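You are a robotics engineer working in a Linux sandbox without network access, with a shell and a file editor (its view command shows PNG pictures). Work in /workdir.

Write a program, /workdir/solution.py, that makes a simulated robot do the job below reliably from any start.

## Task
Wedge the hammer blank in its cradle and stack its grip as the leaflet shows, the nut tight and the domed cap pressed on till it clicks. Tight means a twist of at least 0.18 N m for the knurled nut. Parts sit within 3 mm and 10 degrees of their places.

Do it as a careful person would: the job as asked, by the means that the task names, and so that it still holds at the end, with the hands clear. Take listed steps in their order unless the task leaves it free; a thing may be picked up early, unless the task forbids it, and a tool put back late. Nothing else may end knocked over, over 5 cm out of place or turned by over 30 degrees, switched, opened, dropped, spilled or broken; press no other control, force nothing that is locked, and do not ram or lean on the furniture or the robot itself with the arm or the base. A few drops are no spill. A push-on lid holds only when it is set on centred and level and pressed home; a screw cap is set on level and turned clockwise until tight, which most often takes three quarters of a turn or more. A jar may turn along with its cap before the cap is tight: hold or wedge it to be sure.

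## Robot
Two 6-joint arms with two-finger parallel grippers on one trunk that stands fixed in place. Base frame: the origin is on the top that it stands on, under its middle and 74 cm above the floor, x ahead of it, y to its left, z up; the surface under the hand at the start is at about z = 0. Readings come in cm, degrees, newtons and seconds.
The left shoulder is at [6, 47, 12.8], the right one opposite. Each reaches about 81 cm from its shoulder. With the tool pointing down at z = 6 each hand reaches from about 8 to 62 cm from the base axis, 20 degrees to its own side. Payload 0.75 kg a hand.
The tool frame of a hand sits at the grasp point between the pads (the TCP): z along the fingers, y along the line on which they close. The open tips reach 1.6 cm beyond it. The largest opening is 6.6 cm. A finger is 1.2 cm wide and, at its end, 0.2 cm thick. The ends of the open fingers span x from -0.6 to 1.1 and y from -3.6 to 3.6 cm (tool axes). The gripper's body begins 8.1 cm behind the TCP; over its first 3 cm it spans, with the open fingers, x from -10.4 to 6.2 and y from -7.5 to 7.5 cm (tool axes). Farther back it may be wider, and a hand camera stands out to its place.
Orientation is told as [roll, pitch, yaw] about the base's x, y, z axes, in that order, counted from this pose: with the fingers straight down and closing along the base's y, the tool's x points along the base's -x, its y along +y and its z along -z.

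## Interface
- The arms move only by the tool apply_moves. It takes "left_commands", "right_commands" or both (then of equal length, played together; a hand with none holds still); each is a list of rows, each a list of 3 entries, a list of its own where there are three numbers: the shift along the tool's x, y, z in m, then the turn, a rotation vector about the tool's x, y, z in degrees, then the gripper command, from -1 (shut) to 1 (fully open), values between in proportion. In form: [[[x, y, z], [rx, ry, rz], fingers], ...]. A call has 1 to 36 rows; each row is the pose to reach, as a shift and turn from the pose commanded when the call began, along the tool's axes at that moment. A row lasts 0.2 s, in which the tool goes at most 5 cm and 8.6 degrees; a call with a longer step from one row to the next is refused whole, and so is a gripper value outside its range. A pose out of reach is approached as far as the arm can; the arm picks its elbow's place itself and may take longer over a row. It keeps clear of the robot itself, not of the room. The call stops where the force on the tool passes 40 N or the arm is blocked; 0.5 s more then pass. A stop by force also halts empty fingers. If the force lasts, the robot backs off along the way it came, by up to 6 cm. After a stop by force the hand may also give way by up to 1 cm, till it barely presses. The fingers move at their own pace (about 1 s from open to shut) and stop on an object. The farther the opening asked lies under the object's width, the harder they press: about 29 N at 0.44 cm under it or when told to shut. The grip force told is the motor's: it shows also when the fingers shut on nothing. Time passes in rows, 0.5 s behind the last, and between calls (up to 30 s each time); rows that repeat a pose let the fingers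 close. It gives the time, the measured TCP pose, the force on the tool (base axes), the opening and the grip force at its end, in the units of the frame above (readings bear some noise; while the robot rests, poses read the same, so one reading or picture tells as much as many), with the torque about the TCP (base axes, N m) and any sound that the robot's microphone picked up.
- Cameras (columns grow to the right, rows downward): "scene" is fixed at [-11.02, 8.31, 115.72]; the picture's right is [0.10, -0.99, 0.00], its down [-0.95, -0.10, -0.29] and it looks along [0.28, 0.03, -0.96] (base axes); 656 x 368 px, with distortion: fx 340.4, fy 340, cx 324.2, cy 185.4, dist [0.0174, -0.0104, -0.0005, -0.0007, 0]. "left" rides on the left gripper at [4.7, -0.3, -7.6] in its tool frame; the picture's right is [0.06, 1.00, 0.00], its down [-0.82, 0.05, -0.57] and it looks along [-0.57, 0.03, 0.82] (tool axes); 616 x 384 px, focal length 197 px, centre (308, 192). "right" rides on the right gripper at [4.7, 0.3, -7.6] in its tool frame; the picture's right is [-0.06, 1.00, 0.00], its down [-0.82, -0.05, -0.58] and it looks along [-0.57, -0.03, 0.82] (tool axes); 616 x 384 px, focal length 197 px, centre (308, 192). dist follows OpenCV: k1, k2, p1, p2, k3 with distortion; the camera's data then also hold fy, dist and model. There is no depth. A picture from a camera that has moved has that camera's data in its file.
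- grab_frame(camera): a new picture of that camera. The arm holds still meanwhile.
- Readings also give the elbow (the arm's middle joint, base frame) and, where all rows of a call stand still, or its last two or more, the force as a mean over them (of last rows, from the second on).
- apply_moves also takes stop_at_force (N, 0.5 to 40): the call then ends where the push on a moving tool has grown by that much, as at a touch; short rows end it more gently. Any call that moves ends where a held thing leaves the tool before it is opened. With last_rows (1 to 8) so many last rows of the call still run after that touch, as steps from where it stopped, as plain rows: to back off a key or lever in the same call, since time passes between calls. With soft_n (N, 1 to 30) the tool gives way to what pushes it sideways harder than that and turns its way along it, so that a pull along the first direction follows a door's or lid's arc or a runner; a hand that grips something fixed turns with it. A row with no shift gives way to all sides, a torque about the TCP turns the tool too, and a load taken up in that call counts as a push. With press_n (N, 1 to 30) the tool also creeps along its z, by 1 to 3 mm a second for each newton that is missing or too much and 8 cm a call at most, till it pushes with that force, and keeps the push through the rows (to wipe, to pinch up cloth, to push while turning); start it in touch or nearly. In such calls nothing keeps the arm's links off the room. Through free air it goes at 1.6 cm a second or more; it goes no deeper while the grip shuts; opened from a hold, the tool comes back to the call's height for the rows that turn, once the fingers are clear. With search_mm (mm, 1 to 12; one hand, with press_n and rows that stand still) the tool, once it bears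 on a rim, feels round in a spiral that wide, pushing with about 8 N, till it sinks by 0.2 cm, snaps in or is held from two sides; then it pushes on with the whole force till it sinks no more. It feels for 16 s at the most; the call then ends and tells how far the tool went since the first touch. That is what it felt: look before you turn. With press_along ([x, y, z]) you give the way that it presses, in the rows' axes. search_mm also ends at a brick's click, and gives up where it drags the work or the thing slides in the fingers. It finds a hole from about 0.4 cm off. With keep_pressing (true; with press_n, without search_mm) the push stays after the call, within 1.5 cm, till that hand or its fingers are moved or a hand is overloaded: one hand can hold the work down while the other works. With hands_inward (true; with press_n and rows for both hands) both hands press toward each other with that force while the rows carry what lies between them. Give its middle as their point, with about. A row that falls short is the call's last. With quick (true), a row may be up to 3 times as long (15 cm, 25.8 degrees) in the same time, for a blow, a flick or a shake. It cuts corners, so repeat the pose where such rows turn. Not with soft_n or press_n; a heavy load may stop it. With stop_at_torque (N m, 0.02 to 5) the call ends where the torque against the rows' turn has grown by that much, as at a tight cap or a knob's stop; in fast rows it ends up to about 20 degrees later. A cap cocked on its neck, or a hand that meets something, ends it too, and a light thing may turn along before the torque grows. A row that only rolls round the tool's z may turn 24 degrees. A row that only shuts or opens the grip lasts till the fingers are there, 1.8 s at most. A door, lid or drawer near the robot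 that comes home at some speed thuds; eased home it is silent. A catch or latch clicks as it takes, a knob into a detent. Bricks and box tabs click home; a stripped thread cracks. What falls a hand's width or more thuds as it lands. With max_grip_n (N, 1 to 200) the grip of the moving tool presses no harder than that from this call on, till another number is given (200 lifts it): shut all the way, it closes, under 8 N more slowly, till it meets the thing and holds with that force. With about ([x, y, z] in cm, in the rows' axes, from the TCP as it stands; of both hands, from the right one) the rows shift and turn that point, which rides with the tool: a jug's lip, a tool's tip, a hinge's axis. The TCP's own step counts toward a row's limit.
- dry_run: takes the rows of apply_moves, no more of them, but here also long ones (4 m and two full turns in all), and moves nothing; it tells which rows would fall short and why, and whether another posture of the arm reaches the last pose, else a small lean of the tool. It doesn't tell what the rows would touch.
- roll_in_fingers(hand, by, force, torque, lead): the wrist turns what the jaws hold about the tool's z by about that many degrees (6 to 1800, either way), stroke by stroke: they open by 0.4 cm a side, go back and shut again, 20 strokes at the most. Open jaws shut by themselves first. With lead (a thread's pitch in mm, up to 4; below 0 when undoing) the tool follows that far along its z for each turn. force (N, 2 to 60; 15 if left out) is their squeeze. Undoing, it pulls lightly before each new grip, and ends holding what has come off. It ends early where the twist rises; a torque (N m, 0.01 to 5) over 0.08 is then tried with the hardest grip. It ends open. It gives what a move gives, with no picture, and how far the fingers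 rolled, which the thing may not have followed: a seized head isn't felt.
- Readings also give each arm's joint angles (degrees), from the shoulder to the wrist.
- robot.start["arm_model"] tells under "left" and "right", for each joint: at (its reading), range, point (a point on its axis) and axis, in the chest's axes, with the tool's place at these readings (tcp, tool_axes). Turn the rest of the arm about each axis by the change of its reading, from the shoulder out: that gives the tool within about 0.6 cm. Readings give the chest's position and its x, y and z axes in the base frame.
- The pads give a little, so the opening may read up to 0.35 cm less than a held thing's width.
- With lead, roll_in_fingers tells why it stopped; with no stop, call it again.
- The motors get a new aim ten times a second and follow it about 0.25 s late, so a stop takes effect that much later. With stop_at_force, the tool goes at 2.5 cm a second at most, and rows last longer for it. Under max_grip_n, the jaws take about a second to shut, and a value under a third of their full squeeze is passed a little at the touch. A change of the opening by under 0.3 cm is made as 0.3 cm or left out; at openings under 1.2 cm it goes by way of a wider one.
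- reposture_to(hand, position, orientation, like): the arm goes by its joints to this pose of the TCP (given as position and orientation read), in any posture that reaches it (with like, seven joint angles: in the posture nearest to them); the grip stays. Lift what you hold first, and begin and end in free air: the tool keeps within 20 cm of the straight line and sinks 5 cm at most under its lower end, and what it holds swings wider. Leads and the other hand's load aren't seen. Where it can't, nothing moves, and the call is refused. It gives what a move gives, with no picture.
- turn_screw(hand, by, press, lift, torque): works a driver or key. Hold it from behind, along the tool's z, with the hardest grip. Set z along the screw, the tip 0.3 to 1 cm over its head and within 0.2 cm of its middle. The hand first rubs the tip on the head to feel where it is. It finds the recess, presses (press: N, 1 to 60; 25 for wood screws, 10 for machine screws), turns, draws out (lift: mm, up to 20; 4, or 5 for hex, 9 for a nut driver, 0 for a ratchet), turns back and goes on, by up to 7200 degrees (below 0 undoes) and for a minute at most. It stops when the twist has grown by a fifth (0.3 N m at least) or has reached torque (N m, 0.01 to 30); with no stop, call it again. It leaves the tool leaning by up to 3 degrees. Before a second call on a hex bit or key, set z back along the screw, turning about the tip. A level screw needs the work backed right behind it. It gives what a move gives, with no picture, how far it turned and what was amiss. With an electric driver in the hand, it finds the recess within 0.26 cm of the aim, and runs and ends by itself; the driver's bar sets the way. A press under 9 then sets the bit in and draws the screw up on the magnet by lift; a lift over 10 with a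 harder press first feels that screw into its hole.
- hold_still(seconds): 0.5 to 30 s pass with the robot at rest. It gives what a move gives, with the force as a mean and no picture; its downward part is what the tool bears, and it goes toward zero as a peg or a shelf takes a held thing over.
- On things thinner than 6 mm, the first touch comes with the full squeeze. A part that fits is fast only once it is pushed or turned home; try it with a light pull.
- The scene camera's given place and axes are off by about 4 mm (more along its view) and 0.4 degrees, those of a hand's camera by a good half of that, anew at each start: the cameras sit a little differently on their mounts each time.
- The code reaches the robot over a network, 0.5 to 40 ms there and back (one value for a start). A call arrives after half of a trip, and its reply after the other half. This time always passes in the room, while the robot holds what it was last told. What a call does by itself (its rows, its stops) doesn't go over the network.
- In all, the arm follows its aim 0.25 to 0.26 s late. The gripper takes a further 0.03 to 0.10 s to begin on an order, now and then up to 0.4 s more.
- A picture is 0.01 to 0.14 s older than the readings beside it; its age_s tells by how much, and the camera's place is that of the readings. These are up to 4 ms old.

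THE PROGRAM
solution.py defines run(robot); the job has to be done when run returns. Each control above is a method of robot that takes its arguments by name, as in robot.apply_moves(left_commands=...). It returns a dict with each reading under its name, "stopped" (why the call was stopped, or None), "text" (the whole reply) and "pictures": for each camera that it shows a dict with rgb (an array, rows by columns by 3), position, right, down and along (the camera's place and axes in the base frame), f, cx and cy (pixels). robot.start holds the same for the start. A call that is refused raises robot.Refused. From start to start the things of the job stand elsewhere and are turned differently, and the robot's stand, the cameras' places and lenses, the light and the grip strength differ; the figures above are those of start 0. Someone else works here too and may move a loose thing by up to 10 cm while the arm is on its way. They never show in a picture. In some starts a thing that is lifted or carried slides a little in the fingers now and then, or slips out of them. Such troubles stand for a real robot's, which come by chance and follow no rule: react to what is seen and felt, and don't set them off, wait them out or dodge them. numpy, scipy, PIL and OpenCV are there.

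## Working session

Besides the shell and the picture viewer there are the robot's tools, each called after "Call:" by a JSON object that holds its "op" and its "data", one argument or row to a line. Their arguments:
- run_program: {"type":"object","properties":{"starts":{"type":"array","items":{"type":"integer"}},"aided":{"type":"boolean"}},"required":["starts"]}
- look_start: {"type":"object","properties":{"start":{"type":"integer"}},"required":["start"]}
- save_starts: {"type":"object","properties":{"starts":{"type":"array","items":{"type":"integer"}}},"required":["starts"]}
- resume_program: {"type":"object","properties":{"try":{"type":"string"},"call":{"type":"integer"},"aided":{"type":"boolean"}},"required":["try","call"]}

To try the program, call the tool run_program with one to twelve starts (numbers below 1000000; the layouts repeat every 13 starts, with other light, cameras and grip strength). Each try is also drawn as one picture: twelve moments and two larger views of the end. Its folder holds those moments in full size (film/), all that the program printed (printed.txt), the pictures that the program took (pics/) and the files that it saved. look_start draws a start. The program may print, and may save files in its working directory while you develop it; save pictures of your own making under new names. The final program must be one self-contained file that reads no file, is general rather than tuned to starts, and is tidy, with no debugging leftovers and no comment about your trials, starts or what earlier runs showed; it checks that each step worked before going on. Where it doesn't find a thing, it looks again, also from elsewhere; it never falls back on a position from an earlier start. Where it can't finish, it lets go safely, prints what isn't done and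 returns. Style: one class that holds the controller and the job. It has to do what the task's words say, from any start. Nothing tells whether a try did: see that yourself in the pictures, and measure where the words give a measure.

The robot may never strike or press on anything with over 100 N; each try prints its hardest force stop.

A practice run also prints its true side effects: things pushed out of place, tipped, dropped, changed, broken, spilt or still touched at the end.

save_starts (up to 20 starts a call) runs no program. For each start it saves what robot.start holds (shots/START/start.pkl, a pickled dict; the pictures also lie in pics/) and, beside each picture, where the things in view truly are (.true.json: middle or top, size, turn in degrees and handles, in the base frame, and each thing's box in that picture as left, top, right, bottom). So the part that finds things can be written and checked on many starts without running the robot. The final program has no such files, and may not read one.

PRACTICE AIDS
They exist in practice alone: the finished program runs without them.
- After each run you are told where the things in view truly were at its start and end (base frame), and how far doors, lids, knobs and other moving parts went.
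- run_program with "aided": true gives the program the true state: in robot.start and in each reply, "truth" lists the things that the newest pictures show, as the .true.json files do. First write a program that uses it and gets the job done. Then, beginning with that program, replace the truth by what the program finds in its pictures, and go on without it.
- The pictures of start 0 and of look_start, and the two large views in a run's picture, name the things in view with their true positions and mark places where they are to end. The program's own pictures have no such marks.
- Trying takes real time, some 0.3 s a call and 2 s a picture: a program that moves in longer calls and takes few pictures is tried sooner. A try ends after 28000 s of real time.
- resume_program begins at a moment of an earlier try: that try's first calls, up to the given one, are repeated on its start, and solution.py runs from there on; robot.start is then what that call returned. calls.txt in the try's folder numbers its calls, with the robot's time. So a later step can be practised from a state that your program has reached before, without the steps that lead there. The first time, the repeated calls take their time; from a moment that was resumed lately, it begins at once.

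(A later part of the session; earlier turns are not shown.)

```bash
cd /workdir; cat dev/src/d_finding.py dev/src/e_motion.py
```

```text
    # ------------------------------------------------------------ finding things

    def bench_map(self, view):
        """The view laid out on the bench: its tones against those of the bare bench near by."""
        camera = self.camera(view)
        inside = apply(inverse(camera).astype(np.float32), np.dstack([MAP_X, MAP_Y, np.full_like(MAP_X, 0.5)]))
        bench = SimpleNamespace(view=view, where=project(view.lens.astype(np.float32), inside), reach=np.linalg.norm(inside, axis=2))
        bench.in_sight = (inside[..., 2] > 2) & (bench.reach < 2.2 * camera[2, 3]) & ON_BENCH
        tone = pixels(view.tones, bench.where)
        shown = self.map_weight(bench) > 0
        usual = np.percentile(tone[shown & (MAP_X < 32)][:, 0], 35)
        bare = (shown & (abs(tone[..., 0] - usual) < 0.12)).astype(np.float32)
        small = cv2.resize(np.dstack([tone * bare[..., None], bare]), None, fx=0.25, fy=0.25, interpolation=cv2.INTER_AREA)
        small = cv2.GaussianBlur(small, (0, 0), 3.5) + 1e-3 * small.mean((0, 1)) / small[..., 3].mean()
        bench.tone = tone - cv2.resize(small[..., :3] / small[..., 3:], MAP_SHAPE[::-1])
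        tint, light = bench.tone[..., 0], bench.tone[..., 2]
        bench.marks = np.clip(np.dstack([(tint - 0.08) / 0.12, (-light - 0.1) / 0.3, (light - 0.1) / 0.2]), 0, 1)
        return bench

    def map_weight(self, bench):
        """How well a view shows each cell of the bench: not at all where the robot or a known thing is in the way."""
        view = bench.view
        to_camera = inverse(self.camera(view))
        bodies = [(inverse(self.camera_on_tool(view.hand)), view.fingers), (to_camera, STAND)]
        bodies += [(to_camera @ self.where(thing), thing.model.solids) for thing in self.things]
        clear = np.zeros(view.rgb.shape[:2], np.uint8)
        clear[2:-2, 2:-2] = 1
        for seen, parts in bodies:
            for part in parts:
                points = apply(seen, np.r_[part.corners, along_edges(part.frame, np.full(len(part.frame), 6))[0]])
                if (points[:, 2] > 1).any():
                    cv2.fillConvexPoly(clear, cv2.convexHull(project(view.lens, points[points[:, 2] > 1]).astype(np.int32)), 0)
        return (pixels(cv2.erode(clear, np.ones((7, 7))), bench.where) > 0) * bench.in_sight * (30 / bench.reach) ** 2

    def merged(self, maps):
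        """How surely each cell of the bench is tinted, darkened or lit by something not known yet, and each map's weight."""
        weights = np.array([self.map_weight(bench) for bench in maps])
        marks = sum(bench.marks * weight[..., None] for bench, weight in zip(maps, weights))
        return *np.moveaxis(marks, 2, 0) / (weights.sum(0) + 0.02), weights

    def guess(self, view, kind, T, spread):
        """How well a kind of thing fits the picture near a pose, and the pose at which it does; the filter stays as it is."""
        camera = self.camera(view)
        found = self.fit(view, Thing(kind, T), inverse(camera) @ T, np.diag(spread ** 2))
        return (0, T) if found is None else (found.match, camera @ found.seen)

    def find_cradle(self, view):
        """Find the cradle in a view of an arm that is not calibrated yet."""
        cradle, known, self.things = self.the("cradle"), self.things, []
        bench, camera = self.bench_map(view), self.camera(view)
        shown = self.map_weight(bench) > 0
        wood, bare = np.clip((bench.tone[..., 0] - 0.15) / 0.15, 0, 1) * shown, (bench.tone[..., 0] < 0.12) * shown
        merit, T = best_rectangle(wood, bare, 13.5, 8.2, (MAP_X < 32) & (abs(MAP_Y) < 25), np.arange(0, 180, 6) * DEG)
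        T[:2, 3] += (camera[:2, 3] - T[:2, 3]) * 0.9 / camera[2, 3]
        spread = np.diag(doubt(0.5, 0.5, 0.8, 3, 3, 3) ** 2)
        fits = [self.fit(view, Thing("cradle", T), inverse(camera) @ T @ pose(yaw=yaw) @ pose((0, -0.8, 0)), spread)
                for yaw in (0, np.pi) * 4]
        self.things = known
        found = max((fit for fit in fits if fit), key=lambda fit: fit.match, default=None)
        if merit < 0.6 or found is None or found.match < 0.5:
            return False
        cradle = cradle or self.add_thing("cradle", level(camera @ found.seen), lying(4, 8))
        for _ in range(3):
            expected, slope, spread = self.expectation(view, cradle)
            self.correct(self.covariance @ slope.T @ np.linalg.solve(spread + found.spread, offset(expected, found.seen)))
        self.covariance -= self.covariance @ slope.T @ np.linalg.solve(spread + 4 * found.spread, slope @ self.covariance)
        return True

    def find_card(self, kind, maps):
        """Find a card by its front foot."""
        tinted, _, _, weights = self.merged(maps)
        merit, T = best_rectangle(tinted, (1 - tinted) * (weights.sum(0) > 0), 3, SHAPES[kind].size[1], MAP_X > 20,
                                  np.arange(-45, 46, 1.5) * DEG)
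        self.note("large", kind, merit, [])
        if merit > 0.6:
            self.add_thing(kind, T @ pose((-1.5, 0, 0)), lying(0.5, 2))

    def find_blank(self, maps):
        """Find the standing blank by its head."""
        tinted, dark, _, weights = self.merged(maps)
        covered = tinted * (0.5 + 0.5 * dark)
        _, start = best_rectangle(covered, (1 - covered) * (weights.sum(0) > 0), 8.5, 2.8, ON_BENCH, np.arange(0, 180, 5) * DEG)
        views = self.best_views(maps, weights, np.hypot(MAP_X - start[0, 3], MAP_Y - start[1, 3]) < 4, 5)
        best = (0, start)
        for yaw, view in product((0, -8, 8), views[:3]):
            T = level(self.guess(view, "blank", start @ pose(yaw=yaw * DEG), doubt(0.8, 0.8, 0.2, 0.6, 0.6, 4))[1])
            matches = sorted(self.guess(other, "blank", T, doubt(0.4, 0.4, 0.2, 0.6, 0.6, 3))[0] for other in views)
            best = max(best, (np.mean(matches[-2:]), T), key=lambda guess: guess[0])
        self.note("large", "blank", best[0], [np.linalg.norm(start[:3, 3] - best[1][:3, 3]).round(2)])
        if best[0] > 0.5:
            blank = self.add_thing("blank", best[1], lying(0.3, 2))
            for view in views:
                self.observe(view, blank, 0.55)

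    @staticmethod
    def best_views(maps, weights, cells, count):
        sight = np.percentile(weights[:, cells], 25, axis=1) + 0.3 * weights[:, cells].mean(1)
        return [maps[k].view for k in np.argsort(-sight)[:count] if sight[k] >= 0.25 * sight.max()]

    def rate(self, views, place, spread):
        """For each kind of small part, how well its edges and tones suit what the views show at a place, and its pose there."""
        merits, poses = np.zeros(len(KINDS)), []
        for k, kind in enumerate(KINDS):
            yaws = [0, 1] if kind in ROUND else np.arange(0, 180, 30) * DEG
            T = max((self.guess(views[0], kind, pose(place, yaw=yaw), doubt(spread, spread, 0.08, 0.5, 0.5, 10)) for yaw in yaws),
                    key=lambda guess: guess[0])[1]
            poses.append(level(T))
            length, width, height = SHAPES[kind].size
            for view in views:
                match, T = self.guess(view, kind, poses[k], doubt(0.2, 0.2, 0.08, 0.5, 0.5, 6))
                seen = inverse(self.camera(view)) @ T
                outline = project(view.lens, apply(seen, SHAPES[kind].corners))
                outline = outline[cv2.convexHull(outline.astype(np.float32), returnPoints=False)[:, 0]]
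                face, rim, around = (pixels(view.tones, where[None])[0] for where in (
                    project(view.lens, apply(seen, oval(0.65 * length, 0.65 * width, 0.9 * height, 16))),
                    1.35 * outline - 0.35 * outline.mean(0), project(view.lens, apply(seen, oval(length + 3, width + 3, 0, 24)))))
                face, around = np.median(face, 0), np.median(around, 0)
                spill = np.clip((rim[:, 0] - around[0] - 0.08) / 0.12, 0, 1).mean()
                merits[k] += (10 * match + tone_merit(kind, face - around) - 3 * spill) / len(views)
        return merits, poses

    def find_small(self, wanted, maps):
        """Find small parts: round spots that stand out from the bench are shared out among the wanted kinds."""
        tinted, dark, lit, weights = self.merged(maps)
        covers = (tinted, np.maximum(tinted, dark), np.maximum(tinted, lit))
        spots = np.max([spottiness(cover, size) for cover in covers for size in (0.8, 1.4)], axis=0) * (MAP_X < 40)
        ratings = []
        for _ in range(len(wanted) + 8):
            cell = np.unravel_index(spots.argmax(), MAP_SHAPE)
            if spots[cell] < 0.06:
                break
            place = np.array([MAP_X[cell], MAP_Y[cell], 0])
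            around = np.hypot(MAP_X - place[0], MAP_Y - place[1]) < 2.9
            views = self.best_views(maps, weights, around, 3)
            ratings.append((*self.rate(views, place, 0.35), views))
            self.note("spot", place, spots[cell], len(views), ratings[-1][0])
            spots[around] = 0
        table = np.array([[merits[KINDS.index(kind)] for merits, _, _ in ratings] + [LEAST_MERIT] * len(wanted) for kind in wanted])
        for row, column in zip(*linear_sum_assignment(table, maximize=True)):
            if column < len(ratings):
                _, poses, views = ratings[column]
                thing = self.add_thing(wanted[row], poses[KINDS.index(wanted[row])], lying(0.3, 10))
                for view in views:
                    self.observe(view, thing, 0.55)
    # ------------------------------------------------------------ clearance

    def arm_balls(self, hand, postures):
        """The tool poses, and balls that cover the arm's links."""
        T, (crank, elbow, wrist) = forward(hand, postures + self.errors[hand][:6])
        links = [a + (b - a) * share for a, b, shares in ((SHOULDER[hand], crank, (0.4, 0.6, 0.8, 1)),
                                                          (elbow, wrist, np.linspace(0, 1, 7))) for share in shares]
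        return self.base_error(hand, self.errors[hand]) @ T, np.stack(links, 1)

    def room(self, hand, postures, opening, load=None, ignore=()):
        """The spare clearance of arm, hand and load at each posture, up to 3 cm; below zero where it must not go."""
        postures = np.atleast_2d(postures)
        T, balls = self.arm_balls(hand, postures)
        finger = FINGER.cloud + [0, opening / 2, 0]
        carried = np.zeros((0, 3)) if load is None else apply(load.pose, load.model.cloud)
        hand_points = np.r_[BODY.cloud, finger, finger * [1, -1, 1], carried]
        points = np.concatenate([balls, apply(T, hand_points)], 1)
        pad = np.repeat([4.5, 0.5, 0, 0], [balls.shape[1], len(BODY.cloud), 2 * len(finger), len(carried)])
        spare = np.minimum(points[..., 2] + 0.1 - pad, 3)

        far = balls.shape[1]
        x, y, z = np.moveaxis(points, 2, 0)
        post = np.min([np.maximum(np.hypot(x, y) - 5.3, z - 6.3), np.maximum(np.hypot(x, y) - 3.4, z - 10.8),
                       np.hypot(x + 0.5 + np.clip(z - 10, 0, 40) * 0.32, y) - 2.4], axis=0)
        from_base = np.hypot(x[:, far:] - SHOULDER[hand][0], y[:, far:] - SHOULDER[hand][1])
        own = np.minimum(np.maximum(from_base - 10.8, z[:, far:] - 2.5),
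                         np.maximum(from_base - np.where(abs(hand_points[:, 1]) > 4, 9.3, 7), z[:, far:] - 18))
        own = np.minimum(own, np.linalg.norm(points[:, far:, None] - balls[:, None, :2], axis=3).min(2) - 4)
        spare = np.minimum(spare, np.min([post, 59.5 - abs(y), np.maximum(43 - x, np.minimum(z - 11, 54 - x))], axis=0) - pad)
        spare[:, far:] = np.minimum(spare[:, far:], own - pad[far:])
        spare = spare.min(1)

        other = HANDS[hand == "left"]
        U, others = self.arm_balls(other, self.joints(other)[None])
        others = np.r_[others[0], apply(U[0], [(0, 0, -2), (0, 0, -14), (-6, 0, -10), (0, 4, -8), (0, -4, -8)])]
        spare = np.minimum(spare, (np.linalg.norm(points[:, ::3, None] - others, axis=3).min(2) - pad[::3]).min(1) - 8)

        for thing in self.things:
            if thing.holder is not None or thing is load or any(thing is skipped for skipped in ignore):
                continue
            model, to_thing = thing.model, inverse(thing.pose)
            margin = 1.0 if thing.kind in CARDS else 0.05 if thing.built else 0.2
            inside = apply(to_thing, points)
            near = (abs(inside - model.middle) - model.size / 2).max(2) - pad < 3 + margin
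            if near.any():
                gap = np.full(near.shape, 9.0)
                gap[near] = depth_in(model.solids, inside[near])
                spare = np.minimum(spare, (gap - pad).min(1) - margin)
                if thing.kind == "blank":
                    tang = (apply(thing.pose, model.cloud) - T[:, None, :3, 3]) @ T[:, :3, :3]
                    spare = np.minimum(spare, depth_in(BODY.solids, tang).min(1) - 0.5)
                    tang[..., 1] = abs(tang[..., 1]) - opening / 2
                    spare = np.minimum(spare, depth_in(FINGER.solids, tang).min(1) - margin)
        return spare

    def held(self, hand):
        return next((thing for thing in self.things if thing.holder == hand), None)

    def stages(self, hand, start, end, stride):
        """Postures from one to another, so close that no part of the hand goes farther than the stride between two."""
        T = forward(hand, np.linspace(start, end, 9))[0]
        way = np.linalg.norm(np.diff(apply(T, [(0, 0, 5), (-8, 0, -9), (0, 7, -9), (0, -7, -9)]), axis=0), axis=2).max() * 8
        return np.linspace(start, end, int(way / stride) + 2)

    def route(self, hand, goal):
        """Postures to pass on a clear way to the goal, or None. Only near its ends may the way be tight."""
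        start, load = self.joints(hand), self.held(hand)
        opening = max(self.opening(hand), self.jaws[hand])
        tight = np.maximum(self.room(hand, np.array([start, goal]), opening, load), [-1.5, -0.3])
        if joint_slack(goal).min() < -5 * DEG:
            return None

        def roomy(postures, spare):
            return list(postures[(self.room(hand, postures, opening, load) > spare) & (joint_slack(postures).min(1) > 0)])

        def clear(a, b):
            way = self.stages(hand, a, b, 1.5)
            places = forward(hand, np.r_[[start, goal], way])[0][:, :3, 3]
            needed = np.min([tight[k] + 0.2 * np.linalg.norm(places[2:] - places[k], axis=1) for k in (0, 1)], axis=0)
            return (self.room(hand, way, opening, load) >= np.minimum(needed - 0.15, 1.5)).all()

        def ways_off(posture):
            T = self.tool(hand, posture)
            home = (SHOULDER[hand] - T[:3, 3]) * [1, 1, 0]
            home /= np.linalg.norm(home)
            shifts = [np.array([0, 0, up]) + back for back in (0, -6 * T[:3, 2], 7 * home, 14 * home) for up in (0, 4, 9, 15, 21)]
            return roomy(np.array([self.posture(hand, shifted(T, shift)) for shift in shifts[1:]]), 1)

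        if clear(start, goal):
            return [goal]
        nodes = [start, goal] + ways_off(start) + ways_off(goal) + [self.posture(hand, HOME[hand])]
        for _ in range(3):
            way = shortest_way(np.array(nodes) * [50, 45, 35, 15, 20, 8], lambda i, k: clear(nodes[i], nodes[k]))
            if way:
                return [nodes[k] for k in way[1:]]
            extra = np.array(nodes)[self.random.integers(len(nodes), size=60)] + self.random.normal(0, 12 * DEG, (60, 6))
            nodes += roomy(extra, 1.5)[:12]
        return None

    # ------------------------------------------------------------ moving

    def setup_motion(self):
        self.jaws = {hand: OPEN for hand in HANDS}
        self.command, self.lead = {}, {}
        self.awkward = []
        for hand in HANDS:
            self.guess_command(hand)

    def guess_command(self, hand, direction=0):
        """Work out the pose that the arm aims at from where it rests, when that is not known from its rows."""
        self.command[hand] = forward(hand, self.joints(hand) + SAG + direction * PLAY)[0]
        self.lead[hand] = np.array([SAG - PLAY, SAG + PLAY])

    def send(self, hand, aims, **options):
        """Play commanded poses as rows; True unless something stopped them."""
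        for first in range(0, len(aims), 36):
            steps = [offset(self.command[hand], T) for T in aims[first:first + 36]]
            rows = [[(step[:3] / 100).tolist(), (step[3:] / DEG).tolist(), 2 * self.jaws[hand] / OPEN - 1] for step in steps]
            self.reply = self.robot.apply_moves(**{hand + "_commands": rows}, **options)
            self.command[hand] = aims[first:first + 36][-1]
            if self.reply["stopped"]:
                self.command[hand] = self.read_pose(hand)
                self.lead[hand] = np.array([SAG - PLAY, SAG + PLAY])
                return False
        return True

    def drive(self, hand, postures, free=True, **options):
        """Lead the arm through postures, aiming ahead of each joint by as much as friction holds it back.

        In free air, what a joint misses at the end teaches how far to aim ahead next time.
        """
        start, lead = self.joints(hand), self.lead[hand]
        centre, half = lead.mean(0), (lead[1] - lead[0]) / 2
        direction, mark, aims = np.zeros(6), start, []
        for posture in postures:
            moves = abs(posture - mark) > 0.012 * DEG
            direction, mark = np.where(moves, np.sign(posture - mark), direction), np.where(moves, posture, mark)
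            aims.append(posture + centre + direction * half)
        aims += [aims[-1], postures[-1] + centre]
        if not self.send(hand, list(forward(hand, np.array(aims))[0]), **options):
            return False
        if free:
            missed = (postures[-1] - self.joints(hand)) * abs(direction)
            if abs(postures[-1] - start).max() > 3 * DEG:
                lead += missed
            else:
                stuck = abs(self.joints(hand) - start) < 0.3 * abs(postures[-1] - start)
                lead += (np.array([[-1], [1]]) == direction) * (missed + stuck * direction * 0.15 * PLAY)
            half = np.clip((lead[1] - lead[0]) / 2, 0.4 * PLAY, 2 * PLAY)
            self.lead[hand] = lead.mean(0) + np.array([-half, half])
        return True

    def travel(self, hand, T):
        """Bring the tool to a pose by a clear way."""
        goal = self.posture(hand, T)
        way = self.route(hand, goal)
        if way is None:
            raise Setback(f"the {hand} arm has no clear way")
        load, postures = self.held(hand), []
        pace = 0.6 if load is not None and load.kind == "blank" else 1
        for start, end in zip([self.joints(hand)] + way, way):
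            fine = forward(hand, np.linspace(start, end, 9))[0]
            steps = np.array([offset(A, B) for A, B in zip(fine, fine[1:])])
            rows = 8 / pace * max(np.linalg.norm(steps[:, :3], axis=1).max() / 3.3, np.linalg.norm(steps[:, 3:], axis=1).max() / (6 * DEG))
            postures += list(start + np.outer(eased(rows), end - start))
        if not self.drive(hand, postures):
            raise Setback(f"the {hand} arm was stopped on its way ({self.reply['stopped']})")
        if np.linalg.norm(self.tool(hand)[:3, 3] - T[:3, 3]) > 2.5:
            self.guess_command(hand)
            raise Setback(f"the {hand} arm fell short of its aim")

    def slide(self, hand, *poses, stride=1.0, free=True, **options):
        """Bring the tool through poses along straight lines, by at most the stride in a row."""
        postures = []
        for start, end in zip((self.tool(hand),) + poses, poses):
            step = offset(start, end)
            rows = max(np.linalg.norm(step[:3]) / stride, np.linalg.norm(step[3:]) / (4 * DEG))
            postures += [self.posture(hand, between(start, end, share)) for share in eased(rows)]
        return self.drive(hand, postures, free, **options)

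    def settle(self, hand, T, tolerance, point=(0, 0, 1), tries=8):
        """Correct the tool's pose in free air till a point that rides with it is within a tolerance ahead, sideways and up."""
        along = about_z(heading(T))
        for attempt in range(tries + 1):
            now = self.tool(hand)
            miss = (apply(T, point) - apply(now, point)) @ along
            self.note("settle", miss, np.linalg.norm(offset(now, T)[3:]) / DEG, (self.posture(hand, T) - self.joints(hand)) / DEG)
            if (abs(miss) < tolerance).all() and np.linalg.norm(offset(now, T)[3:]) < 0.8 * DEG:
                return True
            if attempt < tries:
                self.slide(hand, T)
        return False

    def roll(self, hand, angle, stride=22, **options):
        """Turn the wrist's last joint to an angle, by at most the stride in a row (degrees)."""
        turn = angle - self.joints(hand)[5] / DEG
        shares = [*eased(abs(turn) / stride), 1, 1]
        return self.send(hand, [self.command[hand] @ pose(yaw=turn * DEG * share) for share in shares], **options)

    def set_jaws(self, hand, opening):
        self.jaws[hand] = min(opening, OPEN)
        self.send(hand, [self.command[hand]] * 2)
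```

```bash
cd /workdir; cat dev/src/f_plan.py dev/src/g_handle.py
```

```text
    # ------------------------------------------------------------ choosing hand and grasp

    def berths(self, thing):
        """Poses in which the thing's trip may end, and how far above them it has to come down from."""
        cradle, blank = self.the("cradle"), self.the("blank")
        if thing.kind == "blank":
            base, rise = cradle.pose @ pose((0, 0, FLOOR_Z)), 3.5
        elif thing.kind == "wedge":
            base, rise = cradle.pose @ pose((0, NOTCH_Y, FLOOR_Z)), 3.5
        else:
            height = max(self.seat_height(), DROP_Z)
            base, rise = blank.pose @ pose((0, 0, height)), STUD_Z + 1.5 - height
        return same_poses(thing.kind, base), rise

    def seat_height(self):
        """The height of the stack's top on the blank."""
        return SHOULDER_Z + sum(thing.model.size[2] for thing in self.things if thing.built and thing.kind in GRIP + ("nut",))

    def strain(self, hand, T, rise, opening, ignore=()):
        """How awkward it is to come down to a tool pose and leave again; infinite where it cannot be done."""
        postures = np.array([self.posture(hand, raised(T, height)) for height in np.linspace(0, rise, 4)])
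        slack = joint_slack(postures).min(0)
        if slack.min() < 0 or abs(np.diff(postures, axis=0)).max() > 30 * DEG:
            return np.inf
        if any(hand == banned and abs(posture - postures[0]).max() < 8 * DEG for banned, posture in self.awkward):
            return np.inf
        spare = self.room(hand, postures, opening, ignore=ignore)
        if spare.min() < 0 or spare[-1] < 0.4:
            return np.inf
        return (np.clip(1 - slack / (20 * DEG), 0, 1) ** 2).sum() + np.clip(1 - spare.min() / 0.3, 0, 1) * 0.3 + (3 - spare[-1]) * 0.15

    def ways_to_take(self, thing, T):
        """Hands and grasps that can take the thing from a pose, with their strain."""
        ways = []
        for hand, turned, grasp in product(HANDS, same_poses(thing.kind, T), grasps(thing.kind, T, True)):
            strain = self.strain(hand, turned @ grasp.pose, grasp.rise, grasp.opening, [thing])
            if np.isfinite(strain):
                ways.append(SimpleNamespace(hand=hand, grasp=grasp, start=turned, strain=strain + grasp.strain))
        return sorted(ways, key=lambda way: way.strain)

    def ways_to_fit(self, thing):
        """Hands and grasps that can bring the thing to its berth, with their strain."""
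        ways, (berths, rise) = [], self.berths(thing)
        for hand, berth in product(HANDS, berths):
            for grasp in grasps(thing.kind, berth):
                strain = self.strain(hand, berth @ grasp.pose, rise, grasp.width + RELEASE, [thing])
                if thing.kind not in ("blank", "wedge") and np.isfinite(strain):
                    strain += self.strain(hand, raised(berth @ pose(PEEK), rise) @ grasp.pose, 0, grasp.width, [thing])
                if np.isfinite(strain):
                    ways.append(SimpleNamespace(hand=hand, grasp=grasp, berth=berth, strain=strain + grasp.strain))
        return sorted(ways, key=lambda way: way.strain)

    def free_spots(self, thing):
        """Places on the bench where the thing can be set down with room for the fingers, nearest the cradle first."""
        spots = np.array(list(product(np.arange(4, 29, 3.0), np.arange(-33, 34, 3.0), [0.5])))
        room = np.hypot(spots[:, 0], spots[:, 1]) - 8
        for other in self.things:
            if other is not thing and other.holder is None:
                room = np.minimum(room, depth_in(other.model.solids, apply(inverse(other.pose), spots)))
        spots = spots[room > thing.model.size[0] / 2 + 2.5]
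        return spots[np.argsort(np.linalg.norm(spots - self.the("cradle").pose[:3, 3], axis=1))] * [1, 1, 0]

    def plan_trip(self, thing):
        """The next trip of a thing: to its berth if one grasp suits both ends, else to a spot from which one does."""
        fits, trips = self.ways_to_fit(thing), []
        for way in fits[:60]:
            for turned in same_poses(thing.kind, thing.pose):
                if (turned @ way.grasp.pose)[2, 2] < -0.3:
                    strain = self.strain(way.hand, turned @ way.grasp.pose, way.grasp.rise, way.grasp.opening, [thing])
                    turn = np.linalg.norm(offset(turned, way.berth)[3:])
                    trips.append(SimpleNamespace(hand=way.hand, grasp=way.grasp, start=turned, end=way.berth, last=True,
                                                 strain=way.strain + strain + 0.1 * turn))
        best = min(trips, key=lambda trip: trip.strain, default=None)
        if best is not None and best.strain < 3:
            return best
        trips = [best] if best is not None and np.isfinite(best.strain) else []
        takes, spots = self.ways_to_take(thing, thing.pose), self.free_spots(thing)
        for way, spot, turn in product(fits[:4], spots[::2][:40], (0, -30, 30)):
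            rest = pose(spot, yaw=heading(way.berth) + turn * DEG)
            second = way.strain + self.strain(way.hand, rest @ way.grasp.pose, way.grasp.rise, way.grasp.opening, [thing])
            if second > min([trip.strain - 1.2 for trip in trips] + [99]):
                continue
            for take, end in product(takes[:8], same_poses(thing.kind, rest)[::6 if thing.kind in ROUND else 1]):
                if (end @ take.grasp.pose)[2, 2] < -0.3:
                    first = take.strain + self.strain(take.hand, end @ take.grasp.pose, 4, take.grasp.width + RELEASE, [thing])
                    trips.append(SimpleNamespace(hand=take.hand, grasp=take.grasp, start=take.start, end=end, last=False,
                                                 strain=1.2 + second + 0.3 * first))
        best = min(trips, key=lambda trip: trip.strain, default=None)
        if best is None or not np.isfinite(best.strain):
            raise Setback(f"no grasp brings the {thing.kind} to its place")
        return best

    # ------------------------------------------------------------ taking and setting down

    def check(self, hand, *wanted):
        """Take a picture and correct the filter by what it shows near by; True if the wanted things are as expected."""
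        view = self.look(hand)
        found = all([self.observe(view, thing) for thing in wanted])
        eye = self.camera(view)[:3, 3]
        for thing in self.things:
            if (thing.kind == "cradle" or thing.holder is None and not thing.built and np.linalg.norm(thing.pose[:3, 3] - eye) < 25) \
                    and not any(thing is other for other in wanted):
                self.observe(view, thing, 0.6)
        return found

    def take(self, thing, trip):
        hand, grasp = trip.hand, trip.grasp
        self.make_way(hand)
        self.put(thing, trip.start, lying(0.3, 5))
        self.jaws[hand] = grasp.opening
        self.travel(hand, raised(thing.pose @ grasp.pose, grasp.rise))
        for height in (1.4, 0):
            if not self.check(hand, thing):
                raise Setback(f"the {thing.kind} is not where it was")
            self.slide(hand, raised(thing.pose @ grasp.pose, height))
            self.settle(hand, raised(thing.pose @ grasp.pose, height), (0.15, 0.15, 0.3 if height else 0.06), tries=2)
        self.set_jaws(hand, 0)
        if abs(self.opening(hand) - grasp.width + 0.1) > 0.35:
            raise Setback(f"the fingers did not close on the {thing.kind}")
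        inside = inverse(self.tool(hand)) @ thing.pose
        pinched = apply(inside @ grasp.pose, (0, 0, 1.1))
        self.put(thing, shifted(inside, (0, -pinched[1], 0)), doubt(0.2, 0.1, 0.15, 2, 3, 3), hand)
        self.slide(hand, raised(self.tool(hand), grasp.rise if thing.kind != "blank" else 4))
        if not self.check(hand, thing):
            raise Setback(f"the {thing.kind} is not in the fingers")

    def make_way(self, hand):
        """Send the other arm home."""
        other = HANDS[hand == "left"]
        if np.linalg.norm(self.tool(other)[:3, 3] - HOME[other][:3, 3]) > 3:
            self.travel(other, HOME[other])

    def carrying(self, thing, T):
        """The tool pose that gives a held thing a pose."""
        return T @ inverse(thing.pose)

    def let_go(self, thing, T, spread):
        hand = thing.holder
        self.put(thing, T, spread)
        self.set_jaws(hand, self.opening(hand) + 0.15 + RELEASE)

    def set_down(self, thing, T):
        hand = thing.holder
        self.travel(hand, self.carrying(thing, raised(T, 3)))
        self.check(hand, thing)
        self.slide(hand, self.carrying(thing, raised(T, 0.5)))
        self.slide(hand, self.carrying(thing, raised(T, -0.05)), stride=0.3, free=False)
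        self.let_go(thing, pose((*self.where(thing)[:2, 3], 0), yaw=heading(self.where(thing))), lying(0.3, 4))
        self.slide(hand, raised(self.tool(hand), 3.5))
```

```bash
cd /workdir; cat dev/src/h_job.py dev/devbase.py
```

```text
    # ------------------------------------------------------------ the steps

    def check_pair(self, thing, base):
        """Look how a held thing and its counterpart stand to each other."""
        self.loosen(base, doubt(0.04, 0.04, 0.02, 0.1, 0.1, 0.3) if base.kind == "blank" else lying(0.05, 0.1))
        self.loosen(thing, doubt(0.1, 0.03, 0.1, 0.5, 1.5, 1))
        if not self.check(thing.holder, thing, base):
            raise Setback(f"the {thing.kind} or the {base.kind} is not as expected")

    def enter(self, thing, base, mouth, slack, rub):
        """Lower a held thing past the mouth of its counterpart, rubbing it round lightly where it bears on the rim."""
        hand = thing.holder

        def tool_at(*place):
            return self.carrying(thing, base.pose @ mouth @ pose(place))

        def reached():
            return offset(base.pose @ mouth, self.where(thing))[:3]

        for _ in range(8):
            self.slide(hand, tool_at(0, 0, 0.4))
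            self.check_pair(thing, base)
            self.settle(hand, tool_at(0, 0, 0.3), (*slack, 0.2), thing.pose[:3, 3], tries=3)
            self.note("ready", reached())
            self.slide(hand, tool_at(0, 0, -0.55), stride=0.3, free=False)
            x, y, z = reached()
            self.note("down", reached())
            if z > -0.3:
                shares = np.linspace(0, 1, 22)
                angles = np.arctan2(-y, -x) + 4 * np.pi * shares
                circle = np.c_[np.cos(angles), np.sin(angles)] * rub * np.minimum(1, 4 * np.minimum(shares + 0.1, 1 - shares))[:, None]
                self.drive(hand, [self.posture(hand, tool_at(a - 0.7 * x, b, -0.5 - 0.15 * share))
                                  for (a, b), share in zip(circle, shares)], False)
                self.note("rubbed", reached())
            if reached()[2] < -0.3:
                return
        raise Setback(f"the {thing.kind} does not go onto the {base.kind}")

    def lower(self, thing, T):
        """Lower a held thing toward a pose, and tell how far above it it stays."""
        self.slide(thing.holder, self.carrying(thing, T), stride=0.7, free=False)
        return self.where(thing)[2, 3] - T[2, 3]

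    def fit_blank(self, blank, berth):
        """One corner of the head dips into the pocket and slides against its walls; then the blank is set upright."""
        hand, cradle = blank.holder, self.the("cradle")
        turn = pose(yaw=heading(inverse(cradle.pose) @ berth))
        end = np.sign(turn[0, 0])
        corner = np.array([4.25 * end, -1.3, 0])

        def tool_at(x, y, z, roll, pitch):
            lean = nudge(doubt(x * end, y, RIM_Z + z, roll, pitch * end, 0))
            return self.carrying(blank, cradle.pose @ pose(corner) @ lean @ pose(-corner) @ turn)

        self.travel(hand, tool_at(-0.25, 0.25, 1.3, 8, 3.5))
        for _ in range(5):
            self.check_pair(blank, cradle)
            self.settle(hand, tool_at(-0.25, 0.25, 0.3, 8, 3.5), 0.15, apply(blank.pose @ inverse(turn), corner), tries=4)
            self.slide(hand, tool_at(-0.25, 0.25, -0.28, 8, 3.5), tool_at(0.2, -0.2, -0.3, 8, 3.5),
                       tool_at(0.22, -0.25, -0.55, 4, 3), tool_at(0.25, -0.22, -1.2, 1, 2), stride=0.25, free=False)
            self.check_pair(blank, cradle)
            self.note("blank in", offset(cradle.pose @ turn, self.where(blank)) * [1, 1, 1, 57, 57, 57])
            if self.where(blank)[2, 3] < RIM_Z - 0.5:
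                break
            self.slide(hand, tool_at(0, 0, 0.3, 1, 1), tool_at(-0.25, 0.25, 1.3, 8, 3.5), stride=0.5)
        else:
            raise Setback("the head does not go into the pocket")
        seat = cradle.pose @ pose((0, 0, FLOOR_Z)) @ turn
        if self.lower(blank, raised(seat, -0.3)) > 1:
            raise Setback("the head sticks in the pocket")
        self.let_go(blank, seat, doubt(0.07, 0.07, 0.02, 0.1, 0.1, 0.4))
        self.slide(hand, raised(self.tool(hand), 6.5), stride=1.5)
        self.confirm(hand, blank)

    def fit_wedge(self, wedge, berth):
        hand, cradle = wedge.holder, self.the("cradle")
        mouth = pose((0, NOTCH_Y, RIM_Z), yaw=heading(inverse(cradle.pose) @ berth))
        self.travel(hand, self.carrying(wedge, raised(cradle.pose @ mouth, 1.5)))
        self.enter(wedge, cradle, mouth, (0.1, 0.1), (0.25, 0.25))
        seat = raised(cradle.pose @ mouth, FLOOR_Z - RIM_Z)
        if self.lower(wedge, raised(seat, -0.7)) > 1:
            raise Setback("the wedge sticks in its notch")
        self.slide(hand, self.tool(hand), free=False)
        self.let_go(wedge, seat, doubt(0.07, 0.07, 0.05, 1, 1, 1))
        self.slide(hand, self.tool(hand) @ pose((0, 0, -3.5)))
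        self.confirm(hand, wedge)

    def over_stud(self, thing, berth, slack, rub):
        """Slip a held thing over the tip of the stud, and tell its seat on the stack."""
        blank = self.the("blank")
        turn = heading(inverse(blank.pose) @ berth)
        mouth = pose((0, 0, STUD_Z), yaw=turn)
        self.travel(thing.holder, self.carrying(thing, raised(blank.pose @ mouth @ pose(PEEK), 1.5)))
        self.check_pair(thing, blank)
        self.enter(thing, blank, mouth, slack, rub)
        return blank.pose @ pose((0, 0, self.seat_height()), yaw=turn)

    def fit_ring(self, ring, berth):
        hand = ring.holder
        seat = self.over_stud(ring, berth, (0.2, 0.08), (0.1, 0.42))
        left = self.lower(ring, raised(seat, max(0.15, DROP_Z - self.seat_height())))
        self.note("lowered", left)
        if left > 0.5:
            raise Setback(f"the {ring.kind} sticks on the tang")
        self.let_go(ring, seat, doubt(0.07, 0.05, 0.1, 1, 1, 3))
        self.slide(hand, raised(self.tool(hand), STUD_Z + FLOOR_Z + 1.8 - self.tool(hand)[2, 3]), stride=2)
        self.confirm(hand, ring)

    def fit_nut(self, nut, berth):
        hand = nut.holder
        seat = self.over_stud(nut, berth, (0.08, 0.08), (0.28, 0.38))
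        if self.lower(nut, raised(seat, THREAD - 0.35)) > 0.9:
            raise Setback("the nut sticks on the stud")
        self.roll(hand, min(self.joints(hand)[5] / DEG + 120, STROKE), stop_at_torque=0.12)
        self.let_go(nut, raised(seat, THREAD), doubt(0.04, 0.04, 0.1, 0.5, 0.5, 1))
        self.tighten(hand, nut)
        self.slide(hand, raised(self.tool(hand), 3.5))
        self.confirm(hand, nut)

    def grip_nut(self, hand, nut, angle):
        """Turn the open hand back to an angle and take the nut about its axis."""
        blank = self.the("blank")
        self.roll(hand, angle)
        self.loosen(blank, doubt(0.04, 0.04, 0.02, 0.1, 0.1, 0.3))
        self.loosen(nut, doubt(0.04, 0.04, 0.1, 0.1, 0.1, 1))
        if not self.check(hand, nut):
            raise Setback("the nut is not on the stud")
        height = max((inverse(blank.pose) @ nut.pose)[2, 3] - self.seat_height(), 0)
        self.settle(hand, aim((*nut.pose[:2, 3], FLOOR_Z + self.seat_height() + height + 1.72), heading(self.tool(hand)) / DEG + 180),
                    (0.1, 0.12, 0.12), tries=3)
        self.set_jaws(hand, 0)
        if abs(self.opening(hand) - 2.55) > 0.25:
            raise Setback("the fingers did not close on the nut")
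        return height

    def tighten(self, hand, nut):
        """Run the nut down in long strokes; then tighten it in short ones, so that it cannot roll out of the pads."""
        friction = []
        for _ in range(14):
            height = self.grip_nut(hand, nut, -STROKE)
            free = self.roll(hand, STROKE, stop_at_torque=0.1)
            self.note("stroke", height, free, self.reply[hand + "_moment"][2], self.joints(hand)[5] / DEG, self.true("nut"))
            if free:
                friction.append(self.reply[hand + "_moment"][2])
                nut.pose = raised(nut.pose, -PITCH * STROKE / 180)
            self.set_jaws(hand, 3.5)
            if not free and height < 0.3:
                break
        else:
            raise Setback("the nut does not run down")
        twists = []
        for _ in range(8):
            self.grip_nut(hand, nut, 0)
            self.roll(hand, 20, 5)
            twists.append(self.reply[hand + "_moment"][2] - np.median(friction))
            self.set_jaws(hand, 3.5)
            self.look(hand)
            self.note("twist", twists[-1], self.true("nut"), self.extra())
            if twists[-1] > 0.3:
                break

    def confirm(self, hand, thing):
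        self.note("confirm", thing.kind, self.check(hand, thing), self.true(thing.kind))
        thing.built = True

    def bring(self, kind):
        thing = next(thing for thing in self.things if thing.kind == kind and not thing.built)
        while True:
            trip = self.plan_trip(thing)
            self.note("trip", kind, trip.hand, trip.last, trip.strain)
            self.take(thing, trip)
            if trip.last:
                break
            self.set_down(thing, trip.end)
        getattr(self, "fit_ring" if kind in GRIP else "fit_" + kind)(thing, trip.end)

    def note(self, *what):
        pass

import pickle, base64, zlib, copy
np.set_printoptions(precision=2,suppress=True,linewidth=200)
NAME={'forged hammer blank':'blank','oak wedge':'wedge','brass guard':'guard','horn spacer':'horn','fiber spacer':'fiber','leather washer':'leather','bone ring':'bone','steel pommel':'pommel','knurled nut':'nut','domed cap':'cap','leaflet':'leaflet','grip chart':'chart'}
def truth_pose(t):
    k=NAME[t['name']]; c=np.array(t['centre'],float); y=t['yaw']*DEG
    if k in CARDS: return pose((c[0],c[1],0),yaw=y+np.pi/2)@pose((-9.65,0,0))
    return pose((c[0],c[1],0),yaw=y)
class DevBase(HammerJob):
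    base_call=0
    def ncall(s): return len(s.robot.log)-1+s.base_call
    def note(s,*w):
        with open('notes.txt','a') as f: print(s.ncall(),'%.0fs'%s.reply['time'],*[('%.2f'%x if isinstance(x,float) else x) for x in w],file=f)
    def note_fit(s,v,t,f):
        s.note('  fit',t.kind,*(('none',) if f is None else (float(f.match),f.count,'%.0f'%f.surprise,f.moved[:3],f.moved[3:]/DEG)))
    def state(s):
        return dict(errors=copy.deepcopy(s.errors),things=[(t.kind,t.pose.copy(),t.holder,t.built) for t in s.things],command=dict(s.command),lead=copy.deepcopy(s.lead),mount=s.mount)
    def checkpoint(s,name):
        d={k:v for k,v in s.__dict__.items() if k not in('robot','reply','views')}; d['base_call']=s.ncall()
        pickle.dump(d,open(f'cp_{name}_{s.ncall()}.pkl','wb')); s.note('CHECKPOINT',name)
    def restore(s,blob): s.__dict__.update(pickle.loads(zlib.decompress(base64.b64decode(blob))))
    def __init__(s,robot):
        if CHECKPOINT: s.robot=robot; s.reply=robot.start; s.restore(CHECKPOINT)
        else: super().__init__(robot)
    def truths(s):
        T={}
        for n,kw,o,ex in s.robot.log:
            for t in o.get('truth') or []: T[(t['name'],tuple(np.round(t['centre'])))]=t
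        return list(T.values())
    def aided_survey(s):
        for h in ('right','left'):
            T=s.tool(h); up=raised(T,max(0,29-T[2,3]))
            if s.posture(h,up)[2]>LOWEST[2]: s.slide(h,up,stride=2.5)
            s.travel(h,HOME[h]); s.look(h)
        for h in ('right','left'):
            k=SIDE[h]; s.make_way(h); V=[]
            for x,y,z,yaw,t in ((17,14,27,-90,0),(22,14,29,0,0),(14,12,24,-135,0),(8,20,25,-90,-10),(18,27,28,-80,-15)):
                s.travel(h,aim((x,y*k,z),yaw*k,t)); v=s.look(h); V.append(v)
                if len(V)==1: s.note('cradle',s.find_cradle(v))
                else: s.observe(v,s.the('cradle'))
        for t in s.truths():
            if t['name'] in NAME: s.add_thing(NAME[t['name']],truth_pose(t),lying(.3,3))
        s.note('things',len(s.things))
    def true(s,kind):
        o=next(o for n,kw,o,ex in s.robot.log[::-1] if n=='grab_frame')
        return [(t['centre'],t.get('yaw'),t['size']) for t in o.get('truth') or [] if NAME.get(t['name'])==kind]
    def extra(s):
        return [l for l in s.reply['text'].split('\n') if not l.startswith(('left_','right_','chest','time','truth','left joints','right joints'))]
```

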